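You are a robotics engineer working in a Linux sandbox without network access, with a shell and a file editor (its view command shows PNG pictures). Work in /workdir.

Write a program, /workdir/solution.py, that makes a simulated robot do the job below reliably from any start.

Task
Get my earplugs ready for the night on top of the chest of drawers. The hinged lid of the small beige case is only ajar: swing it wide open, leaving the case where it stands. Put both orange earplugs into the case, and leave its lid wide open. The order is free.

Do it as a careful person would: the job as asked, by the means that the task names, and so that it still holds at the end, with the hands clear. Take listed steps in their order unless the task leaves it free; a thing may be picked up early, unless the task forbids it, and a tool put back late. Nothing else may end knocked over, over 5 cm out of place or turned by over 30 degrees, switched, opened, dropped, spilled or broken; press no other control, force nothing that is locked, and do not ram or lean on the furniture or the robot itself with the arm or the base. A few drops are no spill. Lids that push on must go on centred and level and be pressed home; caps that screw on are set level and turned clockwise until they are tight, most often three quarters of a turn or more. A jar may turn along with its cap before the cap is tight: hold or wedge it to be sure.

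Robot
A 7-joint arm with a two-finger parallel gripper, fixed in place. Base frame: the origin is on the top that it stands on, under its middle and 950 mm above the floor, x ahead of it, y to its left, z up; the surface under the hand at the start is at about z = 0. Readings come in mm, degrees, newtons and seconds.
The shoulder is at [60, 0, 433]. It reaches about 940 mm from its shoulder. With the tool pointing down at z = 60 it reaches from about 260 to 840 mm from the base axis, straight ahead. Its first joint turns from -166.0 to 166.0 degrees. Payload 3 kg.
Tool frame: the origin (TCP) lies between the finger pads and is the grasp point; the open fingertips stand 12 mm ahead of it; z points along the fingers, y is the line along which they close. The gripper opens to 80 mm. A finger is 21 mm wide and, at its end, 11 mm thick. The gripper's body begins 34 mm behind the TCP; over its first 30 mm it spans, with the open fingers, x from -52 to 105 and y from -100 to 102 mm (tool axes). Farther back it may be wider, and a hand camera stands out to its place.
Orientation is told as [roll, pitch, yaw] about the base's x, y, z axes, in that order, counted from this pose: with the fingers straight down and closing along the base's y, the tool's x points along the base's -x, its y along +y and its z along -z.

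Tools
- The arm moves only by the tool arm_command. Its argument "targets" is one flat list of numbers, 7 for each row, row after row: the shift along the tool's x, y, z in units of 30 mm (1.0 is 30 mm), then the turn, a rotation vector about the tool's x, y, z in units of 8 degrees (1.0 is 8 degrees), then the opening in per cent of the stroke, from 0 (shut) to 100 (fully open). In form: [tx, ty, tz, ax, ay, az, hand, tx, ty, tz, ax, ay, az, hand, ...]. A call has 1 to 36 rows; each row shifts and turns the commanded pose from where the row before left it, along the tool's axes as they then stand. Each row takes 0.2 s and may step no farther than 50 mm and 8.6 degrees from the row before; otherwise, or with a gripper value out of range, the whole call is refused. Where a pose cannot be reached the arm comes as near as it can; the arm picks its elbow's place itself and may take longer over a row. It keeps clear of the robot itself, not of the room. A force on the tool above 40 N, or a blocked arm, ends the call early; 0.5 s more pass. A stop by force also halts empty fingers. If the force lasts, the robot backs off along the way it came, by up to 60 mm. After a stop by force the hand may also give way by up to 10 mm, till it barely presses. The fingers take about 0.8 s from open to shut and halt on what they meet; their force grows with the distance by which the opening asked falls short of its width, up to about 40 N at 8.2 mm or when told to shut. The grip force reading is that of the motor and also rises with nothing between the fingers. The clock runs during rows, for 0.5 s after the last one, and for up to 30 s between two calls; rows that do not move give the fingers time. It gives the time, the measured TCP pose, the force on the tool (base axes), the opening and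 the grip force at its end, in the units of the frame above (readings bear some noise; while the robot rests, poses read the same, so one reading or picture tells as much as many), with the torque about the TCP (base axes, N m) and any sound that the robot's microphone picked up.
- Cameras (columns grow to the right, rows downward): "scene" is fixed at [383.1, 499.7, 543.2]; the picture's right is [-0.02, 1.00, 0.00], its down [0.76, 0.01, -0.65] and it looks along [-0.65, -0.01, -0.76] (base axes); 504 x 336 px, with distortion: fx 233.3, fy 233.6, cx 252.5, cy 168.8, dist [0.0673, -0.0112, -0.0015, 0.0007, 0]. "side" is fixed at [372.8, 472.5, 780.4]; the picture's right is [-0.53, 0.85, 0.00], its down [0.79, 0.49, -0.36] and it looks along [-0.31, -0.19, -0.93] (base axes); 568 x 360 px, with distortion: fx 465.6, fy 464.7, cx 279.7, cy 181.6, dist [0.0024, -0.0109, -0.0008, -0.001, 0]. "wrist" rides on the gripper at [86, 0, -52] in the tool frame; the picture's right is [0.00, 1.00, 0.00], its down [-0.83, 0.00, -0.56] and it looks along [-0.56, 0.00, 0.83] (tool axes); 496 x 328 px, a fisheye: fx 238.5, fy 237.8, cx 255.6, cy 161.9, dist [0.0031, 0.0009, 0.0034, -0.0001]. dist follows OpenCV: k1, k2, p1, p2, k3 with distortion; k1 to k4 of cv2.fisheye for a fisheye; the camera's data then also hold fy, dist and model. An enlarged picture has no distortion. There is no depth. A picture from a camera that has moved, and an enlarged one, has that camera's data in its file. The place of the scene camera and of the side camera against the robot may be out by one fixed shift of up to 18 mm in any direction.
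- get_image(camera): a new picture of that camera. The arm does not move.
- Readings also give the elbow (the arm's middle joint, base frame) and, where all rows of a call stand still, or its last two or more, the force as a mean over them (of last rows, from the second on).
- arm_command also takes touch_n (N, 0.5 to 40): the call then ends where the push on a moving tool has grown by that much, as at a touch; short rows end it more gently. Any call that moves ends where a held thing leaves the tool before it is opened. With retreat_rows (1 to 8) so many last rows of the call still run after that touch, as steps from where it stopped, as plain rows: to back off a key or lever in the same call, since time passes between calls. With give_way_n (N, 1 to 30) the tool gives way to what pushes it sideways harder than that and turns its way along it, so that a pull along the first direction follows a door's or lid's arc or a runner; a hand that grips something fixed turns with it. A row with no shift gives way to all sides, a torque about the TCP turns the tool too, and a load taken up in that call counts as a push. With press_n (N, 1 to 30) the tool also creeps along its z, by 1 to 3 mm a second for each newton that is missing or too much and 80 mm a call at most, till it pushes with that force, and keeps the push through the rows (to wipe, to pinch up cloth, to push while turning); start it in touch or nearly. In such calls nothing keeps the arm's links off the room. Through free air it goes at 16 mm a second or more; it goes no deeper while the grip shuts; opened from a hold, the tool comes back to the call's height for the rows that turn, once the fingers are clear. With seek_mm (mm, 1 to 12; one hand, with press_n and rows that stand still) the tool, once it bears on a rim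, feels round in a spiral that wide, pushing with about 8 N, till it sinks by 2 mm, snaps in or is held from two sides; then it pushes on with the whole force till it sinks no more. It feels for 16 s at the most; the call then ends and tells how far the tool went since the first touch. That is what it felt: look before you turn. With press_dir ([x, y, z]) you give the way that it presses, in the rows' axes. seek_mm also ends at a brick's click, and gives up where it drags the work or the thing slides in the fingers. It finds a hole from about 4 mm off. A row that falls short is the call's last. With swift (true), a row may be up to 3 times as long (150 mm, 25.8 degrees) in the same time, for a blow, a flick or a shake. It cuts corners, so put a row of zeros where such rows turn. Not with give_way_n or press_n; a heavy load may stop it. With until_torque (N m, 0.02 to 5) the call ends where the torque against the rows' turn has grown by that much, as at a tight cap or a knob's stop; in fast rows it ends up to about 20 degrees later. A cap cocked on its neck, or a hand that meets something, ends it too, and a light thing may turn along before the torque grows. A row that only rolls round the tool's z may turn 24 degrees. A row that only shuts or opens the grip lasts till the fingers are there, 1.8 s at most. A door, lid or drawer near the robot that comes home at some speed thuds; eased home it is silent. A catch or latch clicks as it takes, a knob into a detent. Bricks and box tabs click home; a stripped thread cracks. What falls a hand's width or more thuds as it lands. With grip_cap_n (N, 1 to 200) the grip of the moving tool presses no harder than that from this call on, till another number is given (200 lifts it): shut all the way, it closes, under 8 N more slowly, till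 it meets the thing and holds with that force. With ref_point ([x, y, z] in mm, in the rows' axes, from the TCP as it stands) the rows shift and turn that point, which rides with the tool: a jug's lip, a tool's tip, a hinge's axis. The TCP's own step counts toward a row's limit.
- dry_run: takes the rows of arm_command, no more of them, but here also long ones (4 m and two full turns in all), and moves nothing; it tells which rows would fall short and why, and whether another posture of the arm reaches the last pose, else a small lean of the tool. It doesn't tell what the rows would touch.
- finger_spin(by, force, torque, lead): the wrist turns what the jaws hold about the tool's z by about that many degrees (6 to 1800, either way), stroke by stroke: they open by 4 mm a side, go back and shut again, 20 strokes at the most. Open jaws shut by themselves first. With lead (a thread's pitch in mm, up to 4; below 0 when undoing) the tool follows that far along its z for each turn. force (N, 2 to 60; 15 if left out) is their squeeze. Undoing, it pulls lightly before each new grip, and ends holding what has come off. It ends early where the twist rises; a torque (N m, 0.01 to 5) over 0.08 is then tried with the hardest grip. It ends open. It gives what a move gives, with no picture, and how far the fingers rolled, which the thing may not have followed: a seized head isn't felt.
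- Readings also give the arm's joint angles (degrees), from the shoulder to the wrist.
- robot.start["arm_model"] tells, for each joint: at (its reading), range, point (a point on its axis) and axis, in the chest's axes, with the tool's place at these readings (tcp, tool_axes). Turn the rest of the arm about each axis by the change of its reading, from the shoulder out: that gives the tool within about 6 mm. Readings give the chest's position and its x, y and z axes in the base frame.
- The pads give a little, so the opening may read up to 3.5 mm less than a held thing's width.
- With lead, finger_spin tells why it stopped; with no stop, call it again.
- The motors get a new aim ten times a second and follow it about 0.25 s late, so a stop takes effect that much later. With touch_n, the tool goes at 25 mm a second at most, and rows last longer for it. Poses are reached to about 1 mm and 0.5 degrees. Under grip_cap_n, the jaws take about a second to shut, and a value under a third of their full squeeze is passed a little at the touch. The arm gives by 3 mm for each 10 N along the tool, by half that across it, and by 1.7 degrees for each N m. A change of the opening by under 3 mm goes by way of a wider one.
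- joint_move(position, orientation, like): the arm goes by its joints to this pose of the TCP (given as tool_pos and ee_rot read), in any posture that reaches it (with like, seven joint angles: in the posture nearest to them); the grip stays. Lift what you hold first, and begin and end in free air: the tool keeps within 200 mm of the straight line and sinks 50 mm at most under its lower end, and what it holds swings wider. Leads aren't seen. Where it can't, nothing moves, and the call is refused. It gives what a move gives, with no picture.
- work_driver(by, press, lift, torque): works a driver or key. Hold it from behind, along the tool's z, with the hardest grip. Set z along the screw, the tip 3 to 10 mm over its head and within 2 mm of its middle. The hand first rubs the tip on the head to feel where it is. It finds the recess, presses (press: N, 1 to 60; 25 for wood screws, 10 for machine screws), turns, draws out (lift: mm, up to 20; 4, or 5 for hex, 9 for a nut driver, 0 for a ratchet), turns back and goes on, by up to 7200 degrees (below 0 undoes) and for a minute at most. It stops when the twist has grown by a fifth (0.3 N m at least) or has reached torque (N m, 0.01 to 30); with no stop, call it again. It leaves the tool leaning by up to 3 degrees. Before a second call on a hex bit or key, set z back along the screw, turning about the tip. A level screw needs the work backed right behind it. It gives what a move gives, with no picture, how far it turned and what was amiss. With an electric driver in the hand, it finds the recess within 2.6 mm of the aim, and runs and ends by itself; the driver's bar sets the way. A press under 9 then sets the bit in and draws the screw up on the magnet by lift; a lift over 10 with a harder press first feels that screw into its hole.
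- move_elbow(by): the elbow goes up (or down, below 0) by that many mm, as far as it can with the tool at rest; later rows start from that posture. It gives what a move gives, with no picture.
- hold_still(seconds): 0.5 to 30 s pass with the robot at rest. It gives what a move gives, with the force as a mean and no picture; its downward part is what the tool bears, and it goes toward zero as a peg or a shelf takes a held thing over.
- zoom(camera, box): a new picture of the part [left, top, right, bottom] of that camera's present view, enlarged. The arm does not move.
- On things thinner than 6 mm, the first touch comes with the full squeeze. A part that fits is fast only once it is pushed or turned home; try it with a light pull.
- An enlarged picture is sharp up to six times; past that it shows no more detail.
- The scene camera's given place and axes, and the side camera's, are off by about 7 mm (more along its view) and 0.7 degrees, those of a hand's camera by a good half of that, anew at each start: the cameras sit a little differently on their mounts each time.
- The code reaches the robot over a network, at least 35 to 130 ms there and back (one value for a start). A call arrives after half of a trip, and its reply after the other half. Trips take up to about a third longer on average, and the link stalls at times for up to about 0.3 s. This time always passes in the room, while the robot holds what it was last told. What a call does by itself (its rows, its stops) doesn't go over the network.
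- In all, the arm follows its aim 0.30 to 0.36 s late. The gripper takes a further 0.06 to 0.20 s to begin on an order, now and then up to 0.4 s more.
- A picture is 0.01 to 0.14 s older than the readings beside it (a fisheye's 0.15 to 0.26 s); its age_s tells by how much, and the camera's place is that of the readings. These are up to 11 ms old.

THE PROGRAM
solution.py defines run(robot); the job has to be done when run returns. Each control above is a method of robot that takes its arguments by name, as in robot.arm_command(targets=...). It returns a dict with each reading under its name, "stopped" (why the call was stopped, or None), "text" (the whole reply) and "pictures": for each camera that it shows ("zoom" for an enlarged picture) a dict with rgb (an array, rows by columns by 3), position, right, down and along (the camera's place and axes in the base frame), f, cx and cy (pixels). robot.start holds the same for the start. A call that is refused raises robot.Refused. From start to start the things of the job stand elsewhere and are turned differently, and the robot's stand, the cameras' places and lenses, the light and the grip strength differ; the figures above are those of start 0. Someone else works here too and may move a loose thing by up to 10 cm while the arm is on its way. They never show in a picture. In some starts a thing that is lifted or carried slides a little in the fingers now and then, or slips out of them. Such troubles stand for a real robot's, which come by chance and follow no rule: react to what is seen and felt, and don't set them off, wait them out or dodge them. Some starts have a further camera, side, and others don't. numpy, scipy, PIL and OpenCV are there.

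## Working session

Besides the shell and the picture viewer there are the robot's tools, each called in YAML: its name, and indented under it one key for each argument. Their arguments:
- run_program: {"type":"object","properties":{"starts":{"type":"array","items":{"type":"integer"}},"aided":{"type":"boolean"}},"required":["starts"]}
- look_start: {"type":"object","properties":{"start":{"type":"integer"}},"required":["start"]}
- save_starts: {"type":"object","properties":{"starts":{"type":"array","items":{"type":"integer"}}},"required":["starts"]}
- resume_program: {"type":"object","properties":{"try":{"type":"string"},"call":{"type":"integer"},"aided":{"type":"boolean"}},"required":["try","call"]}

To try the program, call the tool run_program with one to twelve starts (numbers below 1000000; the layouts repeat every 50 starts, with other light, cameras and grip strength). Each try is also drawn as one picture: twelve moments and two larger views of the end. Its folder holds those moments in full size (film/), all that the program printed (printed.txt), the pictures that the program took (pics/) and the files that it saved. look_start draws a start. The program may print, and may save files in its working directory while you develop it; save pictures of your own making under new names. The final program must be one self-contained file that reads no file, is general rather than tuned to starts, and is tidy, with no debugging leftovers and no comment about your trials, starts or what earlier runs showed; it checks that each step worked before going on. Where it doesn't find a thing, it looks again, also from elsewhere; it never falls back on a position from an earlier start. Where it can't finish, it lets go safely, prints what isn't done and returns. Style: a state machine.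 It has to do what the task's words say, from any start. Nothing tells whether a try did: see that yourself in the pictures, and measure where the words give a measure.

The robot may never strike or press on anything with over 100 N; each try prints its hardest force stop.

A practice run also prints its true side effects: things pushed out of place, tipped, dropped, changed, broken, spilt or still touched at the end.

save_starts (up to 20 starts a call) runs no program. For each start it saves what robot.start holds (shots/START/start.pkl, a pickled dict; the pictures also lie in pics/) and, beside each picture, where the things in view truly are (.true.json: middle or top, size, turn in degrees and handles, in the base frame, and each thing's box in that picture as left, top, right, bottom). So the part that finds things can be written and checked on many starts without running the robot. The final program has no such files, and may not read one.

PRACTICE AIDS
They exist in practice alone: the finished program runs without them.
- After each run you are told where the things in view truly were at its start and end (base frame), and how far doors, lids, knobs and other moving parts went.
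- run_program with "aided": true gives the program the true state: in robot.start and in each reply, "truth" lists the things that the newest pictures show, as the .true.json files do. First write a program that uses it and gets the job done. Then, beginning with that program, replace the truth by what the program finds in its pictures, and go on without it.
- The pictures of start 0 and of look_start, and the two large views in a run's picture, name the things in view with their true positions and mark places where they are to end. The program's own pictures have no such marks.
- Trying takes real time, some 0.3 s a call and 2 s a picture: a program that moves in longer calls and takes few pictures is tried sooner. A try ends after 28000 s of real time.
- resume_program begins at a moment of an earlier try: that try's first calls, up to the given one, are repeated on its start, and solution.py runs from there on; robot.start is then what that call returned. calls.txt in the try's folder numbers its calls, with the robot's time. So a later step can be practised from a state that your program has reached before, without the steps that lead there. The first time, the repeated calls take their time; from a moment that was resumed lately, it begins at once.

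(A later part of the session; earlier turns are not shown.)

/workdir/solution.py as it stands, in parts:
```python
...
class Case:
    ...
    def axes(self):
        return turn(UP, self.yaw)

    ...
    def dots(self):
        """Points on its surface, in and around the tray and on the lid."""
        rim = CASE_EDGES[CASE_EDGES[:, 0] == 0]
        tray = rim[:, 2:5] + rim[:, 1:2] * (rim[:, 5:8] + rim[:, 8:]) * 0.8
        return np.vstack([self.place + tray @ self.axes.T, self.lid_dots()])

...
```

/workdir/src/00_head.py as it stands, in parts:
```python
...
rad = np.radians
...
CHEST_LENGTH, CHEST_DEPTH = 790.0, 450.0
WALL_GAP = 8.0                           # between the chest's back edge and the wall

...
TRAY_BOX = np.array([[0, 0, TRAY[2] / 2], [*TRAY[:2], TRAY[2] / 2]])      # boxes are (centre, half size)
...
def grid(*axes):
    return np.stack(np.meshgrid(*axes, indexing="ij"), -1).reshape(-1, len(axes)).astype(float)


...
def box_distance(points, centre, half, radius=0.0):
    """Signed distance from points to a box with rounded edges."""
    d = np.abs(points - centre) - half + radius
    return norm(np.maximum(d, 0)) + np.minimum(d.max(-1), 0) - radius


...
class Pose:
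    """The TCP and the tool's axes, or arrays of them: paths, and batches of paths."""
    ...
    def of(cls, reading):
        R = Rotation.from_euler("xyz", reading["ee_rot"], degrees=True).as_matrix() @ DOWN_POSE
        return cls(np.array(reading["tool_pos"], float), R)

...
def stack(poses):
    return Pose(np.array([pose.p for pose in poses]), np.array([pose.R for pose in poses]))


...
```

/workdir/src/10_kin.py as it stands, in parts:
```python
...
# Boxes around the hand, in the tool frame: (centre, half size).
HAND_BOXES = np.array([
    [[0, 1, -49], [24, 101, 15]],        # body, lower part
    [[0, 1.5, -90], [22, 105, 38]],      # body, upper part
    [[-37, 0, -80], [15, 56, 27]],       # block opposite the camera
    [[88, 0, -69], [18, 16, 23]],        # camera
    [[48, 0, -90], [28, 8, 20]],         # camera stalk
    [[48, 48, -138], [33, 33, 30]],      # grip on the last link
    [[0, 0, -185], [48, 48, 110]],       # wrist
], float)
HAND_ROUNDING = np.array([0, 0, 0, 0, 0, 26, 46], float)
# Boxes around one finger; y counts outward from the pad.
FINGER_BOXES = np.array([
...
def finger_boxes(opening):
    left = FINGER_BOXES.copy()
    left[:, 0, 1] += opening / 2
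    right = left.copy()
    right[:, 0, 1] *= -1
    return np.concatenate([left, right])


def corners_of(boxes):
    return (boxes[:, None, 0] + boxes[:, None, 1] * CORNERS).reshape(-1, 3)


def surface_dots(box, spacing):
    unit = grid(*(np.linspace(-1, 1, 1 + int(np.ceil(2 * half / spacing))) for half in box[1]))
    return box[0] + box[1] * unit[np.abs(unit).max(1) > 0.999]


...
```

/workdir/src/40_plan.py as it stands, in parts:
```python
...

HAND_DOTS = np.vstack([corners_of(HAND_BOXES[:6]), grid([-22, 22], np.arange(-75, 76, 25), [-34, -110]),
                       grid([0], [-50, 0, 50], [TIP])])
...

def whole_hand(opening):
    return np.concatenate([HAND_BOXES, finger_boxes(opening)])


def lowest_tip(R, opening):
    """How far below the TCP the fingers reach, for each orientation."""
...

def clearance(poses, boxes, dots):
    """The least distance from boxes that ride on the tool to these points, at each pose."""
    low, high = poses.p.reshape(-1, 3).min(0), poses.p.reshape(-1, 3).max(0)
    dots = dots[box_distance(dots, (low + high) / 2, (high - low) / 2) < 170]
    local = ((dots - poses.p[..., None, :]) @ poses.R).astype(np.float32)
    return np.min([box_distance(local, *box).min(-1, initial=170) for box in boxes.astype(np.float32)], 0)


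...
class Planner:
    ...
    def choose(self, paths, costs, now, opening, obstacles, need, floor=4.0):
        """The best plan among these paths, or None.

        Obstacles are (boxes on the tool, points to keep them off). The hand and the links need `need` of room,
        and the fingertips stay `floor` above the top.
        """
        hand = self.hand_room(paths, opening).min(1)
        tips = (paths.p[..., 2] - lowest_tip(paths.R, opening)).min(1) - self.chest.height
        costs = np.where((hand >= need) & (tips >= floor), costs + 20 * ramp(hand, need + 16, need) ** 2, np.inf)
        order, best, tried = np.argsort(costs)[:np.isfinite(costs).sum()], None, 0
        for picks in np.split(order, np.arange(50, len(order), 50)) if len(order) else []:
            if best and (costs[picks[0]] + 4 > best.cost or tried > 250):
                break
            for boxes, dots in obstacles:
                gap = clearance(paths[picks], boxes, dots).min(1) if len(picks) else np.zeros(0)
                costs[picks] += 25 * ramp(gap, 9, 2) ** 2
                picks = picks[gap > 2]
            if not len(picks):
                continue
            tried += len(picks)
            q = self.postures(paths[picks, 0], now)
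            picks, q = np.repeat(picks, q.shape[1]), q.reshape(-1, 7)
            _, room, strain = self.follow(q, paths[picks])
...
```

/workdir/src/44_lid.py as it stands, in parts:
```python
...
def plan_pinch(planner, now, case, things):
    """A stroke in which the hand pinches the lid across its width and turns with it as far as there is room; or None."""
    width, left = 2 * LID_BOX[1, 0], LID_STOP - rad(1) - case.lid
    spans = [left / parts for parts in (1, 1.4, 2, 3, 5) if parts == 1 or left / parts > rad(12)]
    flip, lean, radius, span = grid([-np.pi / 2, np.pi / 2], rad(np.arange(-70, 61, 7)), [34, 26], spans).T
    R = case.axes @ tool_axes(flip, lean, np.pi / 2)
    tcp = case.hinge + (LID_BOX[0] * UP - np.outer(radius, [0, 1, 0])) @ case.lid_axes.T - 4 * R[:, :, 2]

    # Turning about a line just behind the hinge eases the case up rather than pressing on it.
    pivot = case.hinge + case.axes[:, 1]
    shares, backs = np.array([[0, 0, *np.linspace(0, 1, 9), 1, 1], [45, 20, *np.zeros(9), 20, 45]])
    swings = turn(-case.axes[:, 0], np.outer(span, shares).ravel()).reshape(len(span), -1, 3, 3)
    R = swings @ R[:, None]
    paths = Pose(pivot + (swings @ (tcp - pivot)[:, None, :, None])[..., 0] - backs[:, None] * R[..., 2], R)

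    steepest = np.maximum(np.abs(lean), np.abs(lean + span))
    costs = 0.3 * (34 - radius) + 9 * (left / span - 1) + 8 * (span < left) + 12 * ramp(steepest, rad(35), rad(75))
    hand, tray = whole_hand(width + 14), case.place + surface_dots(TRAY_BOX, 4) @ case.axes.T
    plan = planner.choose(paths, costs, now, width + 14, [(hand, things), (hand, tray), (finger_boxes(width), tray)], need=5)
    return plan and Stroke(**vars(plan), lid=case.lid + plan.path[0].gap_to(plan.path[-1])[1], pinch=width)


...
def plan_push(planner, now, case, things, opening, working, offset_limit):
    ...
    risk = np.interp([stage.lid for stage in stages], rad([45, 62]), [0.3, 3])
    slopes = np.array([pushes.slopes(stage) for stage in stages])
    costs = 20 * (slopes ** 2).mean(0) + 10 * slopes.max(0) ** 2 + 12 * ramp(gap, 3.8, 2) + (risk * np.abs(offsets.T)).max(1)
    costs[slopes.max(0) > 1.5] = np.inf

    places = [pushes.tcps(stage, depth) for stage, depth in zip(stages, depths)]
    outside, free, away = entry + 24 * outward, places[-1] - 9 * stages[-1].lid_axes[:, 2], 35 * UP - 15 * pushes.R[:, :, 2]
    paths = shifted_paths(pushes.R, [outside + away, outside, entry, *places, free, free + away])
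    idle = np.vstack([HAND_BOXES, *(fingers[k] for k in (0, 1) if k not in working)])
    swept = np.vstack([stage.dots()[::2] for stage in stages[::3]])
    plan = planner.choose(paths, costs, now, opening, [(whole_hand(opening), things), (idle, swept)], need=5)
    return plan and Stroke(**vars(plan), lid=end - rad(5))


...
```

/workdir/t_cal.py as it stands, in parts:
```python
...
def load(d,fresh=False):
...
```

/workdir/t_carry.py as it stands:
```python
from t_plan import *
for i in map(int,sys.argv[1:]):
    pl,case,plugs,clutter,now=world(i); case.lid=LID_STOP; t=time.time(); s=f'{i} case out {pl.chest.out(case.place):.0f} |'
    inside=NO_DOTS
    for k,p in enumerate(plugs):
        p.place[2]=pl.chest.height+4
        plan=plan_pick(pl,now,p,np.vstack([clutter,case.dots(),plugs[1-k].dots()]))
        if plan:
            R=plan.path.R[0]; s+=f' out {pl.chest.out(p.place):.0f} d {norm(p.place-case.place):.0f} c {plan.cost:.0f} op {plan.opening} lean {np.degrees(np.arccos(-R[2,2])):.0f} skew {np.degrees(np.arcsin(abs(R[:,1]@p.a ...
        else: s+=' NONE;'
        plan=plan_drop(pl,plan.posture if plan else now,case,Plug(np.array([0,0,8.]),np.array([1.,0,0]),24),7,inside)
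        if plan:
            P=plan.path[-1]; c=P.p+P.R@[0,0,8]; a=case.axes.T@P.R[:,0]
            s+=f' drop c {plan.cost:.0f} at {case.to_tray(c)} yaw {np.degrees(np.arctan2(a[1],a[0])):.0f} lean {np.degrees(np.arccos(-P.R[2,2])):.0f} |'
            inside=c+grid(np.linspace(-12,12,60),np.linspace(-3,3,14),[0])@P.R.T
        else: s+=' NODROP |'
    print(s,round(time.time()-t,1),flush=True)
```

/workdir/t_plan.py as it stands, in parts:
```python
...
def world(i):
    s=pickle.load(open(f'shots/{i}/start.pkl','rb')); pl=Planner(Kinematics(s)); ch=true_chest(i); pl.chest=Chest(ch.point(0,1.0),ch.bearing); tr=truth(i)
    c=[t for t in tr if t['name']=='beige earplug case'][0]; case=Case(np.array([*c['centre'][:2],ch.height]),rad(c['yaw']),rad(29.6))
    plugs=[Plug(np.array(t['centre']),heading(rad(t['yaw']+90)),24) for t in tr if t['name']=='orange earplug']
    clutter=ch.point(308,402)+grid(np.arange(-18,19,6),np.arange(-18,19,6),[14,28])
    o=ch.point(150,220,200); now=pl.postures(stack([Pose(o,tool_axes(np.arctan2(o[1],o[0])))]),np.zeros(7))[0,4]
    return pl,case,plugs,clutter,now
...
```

```bash
cd /workdir; python - <<'E'
def sub(path, old, new):
    s=open(path).read(); assert s.count(old)==1, (path, old[:60], s.count(old)); open(path,'w').write(s.replace(old,new))
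s=open('src/10_kin.py').read()
a=s.index('HAND_BOXES ='); b=s.index('# Boxes around one finger')
s=s[:a]+'''HAND_BOXES = np.array([
    [[0, 1, -81], [29.5, 100, 47]],      # body
    [[-37, 0, -75], [15, 25, 30]],       # block opposite the camera
    [[88, 0, -69], [19, 16, 23]],        # camera
    [[48, 0, -85], [28, 8, 37]],         # camera stalk
    [[48, 48, -138], [33, 33, 30]],      # grip on the last link
    [[0, 1.5, -79], [55.5, 107, 56]],    # the body's rounded middle
    [[0, 0, -185], [48, 48, 110]],       # wrist
], float)
HAND_ROUNDING = np.array([0, 0, 0, 0, 26, 55, 46], float)
'''+s[b:]
open('src/10_kin.py','w').write(s)
sub('src/00_head.py','WALL_GAP = 8.0  ','WALL_GAP = 10.0 ')
P='src/40_plan.py'
sub(P,'corners_of(HAND_BOXES[:6]), grid([-22, 22], np.arange(-75, 76, 25), [-34, -110]),','corners_of(HAND_BOXES[:5]), grid([-35, 35], np.arange(-75, 76, 25), [-30, -110]),')
sub(P,'''def whole_hand(opening):
    return np.concatenate([HAND_BOXES, finger_boxes(opening)])


''','')
sub(P,'''def clearance(poses, boxes, dots):
    """The least distance from boxes that ride on the tool to these points, at each pose."""''','''def clearance(poses, fingers, dots):
    """The least distance from the hand's body and these finger boxes to the points, at each pose."""''')
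sub(P,'''    return np.min([box_distance(local, *box).min(-1, initial=170) for box in boxes.astype(np.float32)], 0)
''','''    boxes = zip(np.concatenate([HAND_BOXES, fingers]).astype(np.float32), HAND_ROUNDING.tolist() + [0] * len(fingers))
    return np.min([box_distance(local, *box, rounding).min(-1, initial=170) for box, rounding in boxes], 0)
''')
sub(P,'Obstacles are (boxes on the tool, points to keep them off).','Obstacles are (finger boxes, points to keep them and the body off).')
sub(P,'''            for boxes, dots in obstacles:
                gap = clearance(paths[picks], boxes, dots)''','''            for fingers, dots in obstacles:
                gap = clearance(paths[picks], fingers, dots)''')
L='src/44_lid.py'
sub(L,'''    hand, tray = whole_hand(width + 14), case.place + surface_dots(TRAY_BOX, 4) @ case.axes.T
    plan = planner.choose(paths, costs, now, width + 14, [(hand, things), (hand, tray), (finger_boxes(width), tray)], need=5)
''','''    wide, tray = finger_boxes(width + 14), case.place + surface_dots(TRAY_BOX, 4) @ case.axes.T
    plan = planner.choose(paths, costs, now, width + 14, [(wide, things), (wide, tray), (finger_boxes(width), tray)], need=5)
''')
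sub(L,'''    idle = np.vstack([HAND_BOXES, *(fingers[k] for k in (0, 1) if k not in working)])
''','''    idle = np.delete(fingers, working, 0).reshape(-1, 2, 3)
''')
for f in ('src/44_lid.py','src/46_carry.py','src/42_views.py'):
    s=open(f).read().replace('whole_hand(','finger_boxes('); open(f,'w').write(s)
E
sh build.sh; python - <<'E'
from solution import *
M={(180,0):54.3,(90,0):108.6,(-90,0):105.4,(0,0):107.5,(180,20):32,(180,35):15.1,(200,20):46.4,(160,20):45.8,(200,0):70,(215,35):46.9,(225,0):90.8,(225,20):73.6,(250,20):85,(110,30):71.5,(90,40):52.3,(45,0):91.7,(-45,0):90.7,(45,25):67.8,(-45,25):68,(0,30):58.5,(20,45):29.2}
for (az,el),m in M.items():
    d=np.array([np.cos(rad(el))*np.cos(rad(az)),np.cos(rad(el))*np.sin(rad(az)),np.sin(rad(el))])
    print((az,el),round(m-max(float(d@b[0]+np.abs(d)@(b[1]-r)+r) for b,r in zip(HAND_BOXES,HAND_ROUNDING)),1),end='; ')
import pickle
D=pickle.load(open('runs/022_start4/shots.pkl','rb')); n,pic,rd,mount,tr=[s for s in D['shots'] if s[0]<61][-1]
pose=Pose(np.array([310.0,451.9,16.8]),Pose.of(rd).R); c=tr['beige earplug case'][0]
print('\nstart 4 gap',clearance(stack([pose]),finger_boxes(26),Case(np.array([*c['centre'][:2],0.]),rad(c['yaw']),rad(115)).dots()))
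E
sed -i 's/ch.point(0,1.0)/ch.point(0,1.5)/' t_plan.py
(python t_pinch.py 3 19 23 > a.txt 2>&1 &  python t_pinch.py 42 48 5 > b.txt 2>&1; wait); cat a.txt b.txt | cut -c1-120;  (python t_carry.py $(seq 0 24) > a.txt 2>/dev/null &  python t_carry.py $(seq 25 49) > b.txt 2>/dev/null; wait); cat a.txt b.txt | grep -E -e 'NO' -e ' c (3[3-9]|[4-9][0-9]|[0-9]{3}) '
```

```text
(180, 0) -1.2; (90, 0) 0.1; (-90, 0) -0.1; (0, 0) 0.5; (180, 20) -1.5; (180, 35) -1.7; (200, 20) 0.2; (160, 20) -1.1; (200, 0) -2.7; (215, 35) 0.1; (225, 0) -0.3; (225, 20) -0.2; (250, 20) -0.3; (110, 30) -2.4; (90, 40) -3.2; (45, 0) -12.1; (-45, 0) -0.4; (45, 25) -1.5; (-45, 25) 0.0; (0, 30) -11.2; (20, 45) -13.2; 
start 4 gap [-2.8799477]
3 out 25 rel 78:
    0.0 cost 43 op 80 lean 38 from -20 roll -135 q [-32.  37.  49. 155.   1.  25. -87.] route 3 -> 51 10.4
    0.0 cost 25 op 80 lean 45 from -30 roll -120 q [-42.  43.  56. 157.   3.  24. -67.] route 1 -> 72 5.0
    0.0 cost 26 op 80 lean 30 from -60 roll -150 q [-32.  42.  48. 160.  -1.  -5. -68.] route 3 -> 93 5.3
    0.0 cost 45 op 80 lean 30 from -70 roll -165 q [-30.  41.  49. 165.  -1. -16. -72.] route 1 -> 113 3.8
19 out 46 rel -159:
    53.6 cost 73 op 68 lean 49 from -180 roll 0 q [ 67.  42.   4. 123.  80.  47.  21.] route 1 -> 46 7.7
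    53.6 cost 50 op 68 lean 21 from -180 roll 180 q [ 38.  45.  35. 133. -19.   9. -73.] route 3 -> 69 0.8
    53.6 cost 28 op 68 lean 14 from -180 roll 180 q [ 46.  40.  28. 133. -22.  10. -67.] route 3 -> 91 1.1
    53.6 cost 4 op 68 lean 14 from -180 roll 180 q [ 47.  38.  28. 134. -14.  11. -73.] route 3 -> 114 1.1
23 out 49 rel -46:
    0.0 cost 20 op 20 lean 45 from 10 roll 0 q [-15.  27.  -5. 154. 150.  48.   2.] route 1 -> 51 7.9
    0.0 cost 10 op 80 lean 38 from 30 roll 15 q [-20.  26.  -1. 146. 121.  34.  26.] route 3 -> 72 13.8
    0.0 cost 14 op 20 lean 45 from 60 roll -15 q [-27.  26.   1. 145.  87.  44.  -3.] route 1 -> 93 10.2
    0.0 cost 27 op 80 lean 30 from 60 roll 165 q [ -83.   40.   51.  158.   -1.   -1. -112.] route 3 -> 113 6.5
42 out 78 rel 68:
    0.0 cost 22 op 80 lean 38 from 0 roll -90 q [ 11.  48.  53. 145. -21.  37. -29.] route 3 -> 51 8.4
    0.0 cost 11 op 80 lean 30 from 0 roll -90 q [ 16.  36.  54. 152. -15.  28. -29.] route 1 -> 72 16.6
    0.0 cost 12 op 20 lean 30 from -30 roll -150 q [ 14.  37.  50. 156.  -1.  10. -82.] route 1 -> 93 13.8
    0.0 cost 18 op 80 lean 15 from -40 roll -135 q [ 34.  25.  39. 160.  -6.   1. -42.] route 3 -> 113 9.0
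48 out 44 rel 139:
    0.0 cost 76 op 80 lean 45 from -80 roll 15 q [ 44.  49.  25. 110.  18.  55.  52.] route 3 -> 51 8.6
    0.0 cost 55 op 80 lean 52 from -70 roll 0 q [ 34.  60.  37. 101.   1.  68.  42.] route 1 -> 72 13.8
    0.0 cost 31 op 80 lean 52 from -70 roll -105 q [ 16.  73.  61. 107. -23.  70. -41.] route 3 -> 93 7.0
    0.0 cost 13 op 80 lean 15 from -120 roll -150 q [ 39.  40.  36. 128. -23.  19. -35.] route 3 -> 113 10.3
5 out 301 rel -3:
    0.0 cost 22 op 20 lean 30 from -10 roll 0 q [-25.  -8.   4. 161. -30.  51. -28.] route 1 -> 51 18.8
    53.6 cost 69 op 68 lean 49 from 0 roll -0 q [-91. -52.  98. 163.  20.  52. -68.] route 1 -> 63 5.2
    53.6 cost 54 op 68 lean 56 from 0 roll -0 q [-93. -54. 103. 161.  16.  55. -64.] route 1 -> 80 4.4
    53.6 cost 48 op 68 lean 63 from 0 roll -0 q [ -6.   8.  -3. 155. -45.  74. -14.] route 1 -> 97 3.5
    53.6 cost 24 op 68 lean 63 from 0 roll -0 q [ -7.   7.  -2. 156. -47.  74. -14.] route 1 -> 114 2.8
3 case out 25 | out 140 d 184 c 2 op 26 lean 0 skew 0; drop c 36 at [-5.  3. 32.] yaw -171 lean 36 | out 240 d 296 c 1 op 26 lean 0 skew 0; drop c 36 at [-0. -6. 32.] yaw -171 lean 36 | 3.1
4 case out 160 | out 140 d 60 c 54 op 26 lean 28 skew 15; drop c 15 at [-9.  0. 26.] yaw 121 lean 12 | out 240 d 80 c 32 op 26 lean 14 skew 15; drop c 13 at [ 4. -0. 26.] yaw 120 lean 12 | 3.9
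10 case out 372 | out 140 d 234 c 1 op 26 lean 0 skew 0; drop c 13 at [-9. -0. 26.] yaw 121 lean 12 | out 241 d 133 c 36 op 26 lean 14 skew 30; drop c 13 at [ 4. -0. 26.] yaw 121 lean 12 | 3.4
19 case out 46 | out 140 d 95 c 46 op 36 lean 0 skew nan; drop c 40 at [ 9.  0. 30.] yaw 76 lean 24 | out 240 d 203 c 1 op 26 lean 0 skew 0; drop c 51 at [-5. -0. 30.] yaw 76 lean 24 | 3.8
46 case out 206 | out 140 d 66 c 17 op 26 lean 14 skew 0; drop c 13 at [ 9. -0. 26.] yaw -121 lean 12 | out 240 d 63 c 57 op 26 lean 28 skew 30; drop c 13 at [-4.  0. 26.] yaw -121 lean 12 | 3.9
48 case out 44 | out 140 d 97 c 39 op 26 lean 14 skew 30; drop c 27 at [-9. -0. 30.] yaw 118 lean 24 | out 240 d 205 c 1 op 26 lean 0 skew 0; drop c 32 at [ 5. -0. 30.] yaw 118 lean 24 | 3.0
```

```bash
cd /workdir; ls; wc -l src/*; cat src/70_job.py
```

```text
a.txt
ana_ik.py
b.txt
body.py
build.sh
colstat.py
dev.py
devbuild.sh
exp_head.py
kin0.py
lg.sh
lib0.py
mont.py
ortho.py
pics
runs
shots
show.py
solution.py
src
start0
t_cal.py
t_cal2.py
t_cal3.py
t_carry.py
t_case.py
t_chest.py
t_col.py
t_dbg.py
t_dbg2.py
t_dims.py
t_hand.py
t_pinch.py
t_plan.py
t_push.py
t_scoop.py
t_search.py
t_touch.py
t_touch2.py
tab.py
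trace.py
v
  157 src/00_head.py
  106 src/10_kin.py
  142 src/20_cam.py
   97 src/22_calib.py
  145 src/24_case.py
   79 src/26_plug.py
   61 src/28_search.py
  191 src/40_plan.py
   30 src/42_views.py
  133 src/44_lid.py
   44 src/46_carry.py
   64 src/50_arm.py
   55 src/60_sight.py
  296 src/70_job.py
 1600 total
# ---------------------------------------------------------------- the job

class Job:
    """The state machine. Each state is a method that checks what it did and returns the next state."""

    STATIONS = ((400, 0, 10), (360, -50, 20), (330, 60, 34), (330, 130, 15))      # distance, bearing, slant
    ALLOWED = {"survey": 4, "search": 8, "inspect": 40, "open_lid": 12, "choose_plug": 20, "pick": 14, "drop": 16,
               "withdraw": 2}
    WIDE_OPEN, STILL_OPEN = rad(105), rad(95)

    def __init__(self, robot):
        self.arm = Arm(robot)
        self.sight = Sight(robot, self.arm)
        self.planner = Planner(Kinematics(robot.start))
        self.visits = dict.fromkeys(self.ALLOWED, 0)
        self.shots = []             # wide views of the top that have not been searched yet
        self.case = None
        self.case_shot = None
        self.lid_open = False
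        self.inside = NO_DOTS       # points on the plugs in the tray
        self.count = 0              # of those plugs
        self.spots = []             # where loose plugs were seen
        self.clutter = NO_DOTS
        self.plug = None            # the loose plug to take next
        self.held = None            # the plug in the hand, in the tool's frame

    def run(self):
        state = self.find_chest
        try:
            while state:
                name = state.__name__
                if name in self.visits:
                    self.visits[name] += 1
                    if self.visits[name] > self.ALLOWED[name]:
                        raise Trouble(f"the step '{name}' keeps failing")
                state = state()
            print("Done: both earplugs lie in the case and its lid is wide open.")
        except (Trouble, self.arm.robot.Refused) as trouble:
            self.give_up(trouble)

    # ------------------------------------------------------------ helpers

    @property
    def chest(self):
        return self.planner.chest

    def free_side(self):
        """+1 or -1: the way along the wall from the robot to the free part of the top."""
        return -np.sign(self.chest.along(self.planner.kin.points[0]))

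    def middle(self, out=235):
        """The middle of the part of the top that the arm reaches."""
        return self.chest.point(self.chest.along(self.planner.kin.points[0]) + 440 * self.free_side(), out)

    def things(self, but=None):
        """Points on the clutter and on the loose plugs, except for a plug at `but`."""
        spots = [spot for spot in self.spots if but is None or norm(spot - but) > 12]
        return np.vstack([self.clutter, *(spot + grid([-8, 0, 8], [-8, 0, 8], [3]) for spot in spots)])

    def travel(self, plan):
        """Bring the hand to the start of the plan. True if it is there and can go on along the plan."""
        if plan is None:
            return False
        arm, planner = self.arm, self.planner
        for goal in planner.route(arm.joints, plan.posture, arm.opening, self.case) or []:
            start = arm.joints
            pieces = int(np.ceil(np.abs(goal - start).max() / rad(70) + 1e-6))
            postures = np.linspace(start, goal, pieces + 1)[1:]
            if not all(arm.swing(planner.kin.tool_poses(q[None])[0], q) for q in postures):
                break
        else:
            if arm.aim.gap_to(plan.path[0])[0] < 3 and planner.can_follow(arm.joints, plan.path):
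                return True
        planner.barred.append(plan.posture)
        return False

    def visit(self, target, distance, bearing, slant, fault=target_hidden):
        """Point the camera at the target. True if that could be done."""
        arm = self.arm
        plans = (plan_view(self.planner, arm.joints, arm.opening, target, distance, bearing, slant, self.case, fault)
                 for _ in range(3))
        return any(map(self.travel, plans))

    def tour(self, twist):
        """Wide views of the top from several sides."""
        side = self.free_side()
        return [self.sight.wide() for distance, bearing, slant in self.STATIONS
                if self.visit(self.middle(), distance, self.chest.bearing + side * rad(bearing + twist - 90), rad(slant))]

    def back_out(self, plan):
        """After a stop on a plan, go back the way the hand came to the plan's start."""
        passed = norm(plan.path.p - self.arm.pose.p).argmin()
        self.arm.go([plan.path[k] for k in range(max(passed - 1, 0), -1, -1)], step=10)

    def plan_for_plug(self):
        around = np.vstack([self.things(but=self.plug.place), self.case.dots()])
        return plan_pick(self.planner, self.arm.joints, self.plug, around)

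    def look_at_hand(self, also=None):
        """Take a close view of the fingertips and of the point `also`, and note what the fingers hold."""
        tips = self.arm.pose.backed(PLUG_RADIUS - TIP).p
        shot = self.sight.close(tips, 30) if also is None else self.sight.close(0.65 * tips + 0.35 * also, 62)
        self.held = plug_in_hand(shot[0], self.arm.pose, self.held) if self.held and self.arm.reading["opening"] > 1.5 else None
        return shot

    # ------------------------------------------------------------ states

    def find_chest(self):
        """Place the top and the wall roughly from the first pictures, so that the arm may move."""
        views, masks = self.sight.start_views(self.planner.kin)
        hand = self.arm.pose.p
        indoors = np.vstack([corners_of(STAND[None]), hand, views[0].position])
        self.planner.chest, _ = fit_chest(views, masks, np.arange(max(-30, hand[2] - 400), hand[2] - 120, 25), indoors)
        if self.chest is None:
            raise Trouble("the chest of drawers is not in sight")
        self.planner.doubt = 60
        return self.survey

    def survey(self):
        """Measure the top's height, the wall's place and the camera's mount from several views."""
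        self.shots += self.tour(25 * (self.visits["survey"] - 1))
        pictures, masks = [view.picture for view, _ in self.shots[-6:]], [mask for _, mask in self.shots[-6:]]
        if len(pictures) < 3:
            return self.survey
        mount, height, agreeing = calibrate(pictures, masks, self.middle(), np.zeros(6))
        views = [View(picture, mount) for picture in pictures]
        chest, contrast = refine_chest(views, masks, Chest(np.array([*self.middle(0)[:2], height]), self.chest.bearing))
        if agreeing < 300 or contrast < 0.2:
            return self.survey
        self.planner.chest, self.planner.doubt = replace(chest, back=chest.point(chest.along(self.chest.back), 0)), 0
        self.sight.mount, self.shots = mount, list(zip(views, masks))
        return self.search

    def search(self):
        """Find the case, the loose plugs and the clutter in wide views, each time from other sides."""
        shots, self.shots = self.shots or self.tour(37 * self.visits["search"]), []
        if len(shots) < 2:
            return self.search
        views, masks = zip(*shots)
        case = find_case(views, masks, self.chest)
        if case is None:
            return self.search
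        self.case = case
        self.spots = [spot for spot in plug_spots(views, masks, self.chest) if case.distance(spot) > 0]
        clutter = clutter_dots(views, masks, self.chest)
        self.clutter = clutter[case.distance(clutter) > 25]
        return self.inspect

    def inspect(self):
        """Look closely at the case, its lid and what is in it, and decide what is left to do."""
        case, side = self.case, (-1) ** self.visits["inspect"]
        slant = rad(28 if case.lid < rad(70) else 12)
        if not self.visit(case.place + 15 * UP, 190, case.yaw + rad(90 + 35 * side), slant, case_unclear):
            return self.inspect
        self.case_shot = self.sight.close(case.place + 20 * UP, 68)
        found = refit_case([self.case_shot], case, rad(np.arange(10, 116, 15)))
        if found is None:
            return self.search
        self.case = found
        self.inside, amount = in_tray(*self.case_shot, found)
        self.count = int(np.digitize(amount, [0.35, 1.42]))
        self.lid_open = found.lid > (self.STILL_OPEN if self.lid_open else self.WIDE_OPEN)
        if self.held:
            return self.drop if self.lid_open else self.put_down
        return self.choose_plug if self.lid_open else self.open_lid

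    def open_lid(self):
        """Swing the lid by one stroke: pinch it lightly and turn with it, or push it from below."""
        arm, case = self.arm, self.case
        plan = plan_lid(self.planner, arm.joints, case, self.things())
        if not self.travel(plan):
            return self.inspect
        arm.grip(plan.opening)
        shot = self.sight.close(case.place + 15 * UP, 55)
        found = refit_case([shot], case, [case.lid])
        if found is None or found.shift_from(case) > 7:
            return self.inspect
        self.case = refit_case([self.case_shot, shot], case, [case.lid]) or case
        twist = turn(UP, self.case.yaw - case.yaw)
        plan.path = Pose(self.case.place + (plan.path.p - case.place) @ twist.T, twist @ plan.path.R)
        ready = arm.go(plan.way(0, 3), step=5, touch_n=4)
        if ready and plan.pinch:
            ready = abs(arm.grip(0, wait=6, grip_cap_n=3) - plan.pinch) < 3
        swung = ready and arm.go(plan.way(3, -2), step=6, angle=rad(4))
        if plan.pinch:
            arm.grip(plan.opening, wait=3)
        if swung:
            self.case, self.planner.barred = replace(self.case, lid=plan.lid), []
            arm.go(plan.way(-2), step=10)
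        else:
            self.back_out(plan)
        return self.inspect

    def choose_plug(self):
        """Look closely at the next orange spot, to see whether it is a plug and how it lies."""
        if not self.spots:
            return self.withdraw if self.count == 2 else self.search
        spot = self.spots.pop(0)
        offset = spot - self.planner.kin.points[0]
        if not self.visit(spot, 190, np.arctan2(offset[1], offset[0]) + np.pi, rad(12)):
            return self.choose_plug
        shot = self.sight.close(spot, 55)
        loose = [plug for plug in plugs_around(*shot, spot, 50) if plug.length > 12 and self.case.distance(plug.place) > 0]
        if not loose:
            return self.choose_plug
        self.plug = loose[0]
        return self.pick

    def pick(self):
        """Lower the fingertips to the top on either side of the plug, pinch it gently and lift it."""
        arm, plug = self.arm, self.plug
        plan = self.plan_for_plug()
        if not self.travel(plan):
            self.spots.append(plug.place)
            return self.choose_plug
        arm.grip(plan.opening)
        found = plugs_around(*self.sight.close(plug.place, 45), plug.place, 40)
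        if not found or norm(found[0].place - plug.place) > 5 or abs(found[0].axis @ plug.axis) < 0.98:
            self.spots[:0] = [near.place for near in found[:1]]
            return self.choose_plug
        plan.path = plan.path.moved(found[0].place - plug.place)
        low = plan.path[-1]
        if not arm.go([plan.path[0], low.moved(4 * UP)], step=5, touch_n=4):
            self.back_out(plan)
            self.spots.insert(0, plug.place)
            return self.choose_plug
        arm.go([low.moved(-4 * UP)], step=0.7, touch_n=2.5)
        arm.go([Pose(np.array([*low.p[:2], arm.pose.p[2] + 0.8]), low.R)])
        arm.grip(0, wait=6, grip_cap_n=10)
        self.held = gripped(found[0], arm.pose)
        arm.go([plan.path[0]], step=10)
        return self.check_hold

    def check_hold(self):
        """See how the plug lies between the fingers. If it is not there, look for it under the hand."""
        self.look_at_hand()
        if self.held:
            return self.drop
        self.arm.grip(26)
        self.spots.insert(0, np.array([*self.arm.pose.p[:2], self.plug.place[2]]))
        return self.inspect

    def drop(self):
        """Carry the plug to just over the tray and let it go."""
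        arm, case, held = self.arm, self.case, self.held
        plan = plan_drop(self.planner, arm.joints, case, held, arm.reading["opening"], self.inside)
        if not self.travel(plan):
            return self.check_hold
        shot = self.look_at_hand(also=case.place)
        if not self.held:
            return self.check_hold
        found = refit_case([shot], case, [case.lid])
        if found is None or found.shift_from(case) > 6:
            return self.inspect
        slide = plan.path.R[0] @ (self.held.place - held.place)
        if norm(slide) > 4:
            return self.drop
        plan.path = plan.path.moved((found.place - case.place - slide) * [1, 1, 0])
        if not arm.go([plan.path[0], plan.path[-1]], step=5, touch_n=3):
            self.back_out(plan)
            return self.check_hold
        arm.grip(plan.opening, wait=4)
        self.held, self.planner.barred = None, []
        arm.go([plan.path[0]], step=10)
        return self.inspect

    def put_down(self):
        """Lay the held plug back where it was picked or, failing that, on what is under the hand."""
        arm = self.arm
        self.travel(self.plan_for_plug())
        above = arm.aim
        depth = above.p[2] - self.chest.height - lowest_tip(above.R, 26) - 2
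        arm.go([above.moved(-depth * UP)], step=5, touch_n=3)
        arm.grip(arm.reading["opening"] + 9, wait=4)
        self.held = None
        self.spots.insert(0, np.array([*arm.pose.p[:2], self.plug.place[2]]))
        arm.go([above], step=10)
        return self.inspect

    def withdraw(self):
        """Take the hand well away from the case."""
        away = self.visit(self.middle(), 400, self.chest.bearing - self.free_side() * np.pi / 2, rad(10))
        return None if away or self.case.distance(self.arm.pose.p) > 60 else self.withdraw

    def give_up(self, trouble):
        """Put down what the hand holds and say what is not done."""
        left = [] if self.lid_open else ["the lid is not wide open"]
        if self.count < 2:
            left.append(f"only {self.count} of the 2 earplugs were seen in the case")
        if self.held:
            self.put_down()
        print(f"Stopped because {trouble}. Not done: {'; '.join(left) or 'taking the hand away'}.")


def run(robot):
    Job(robot).run()
```

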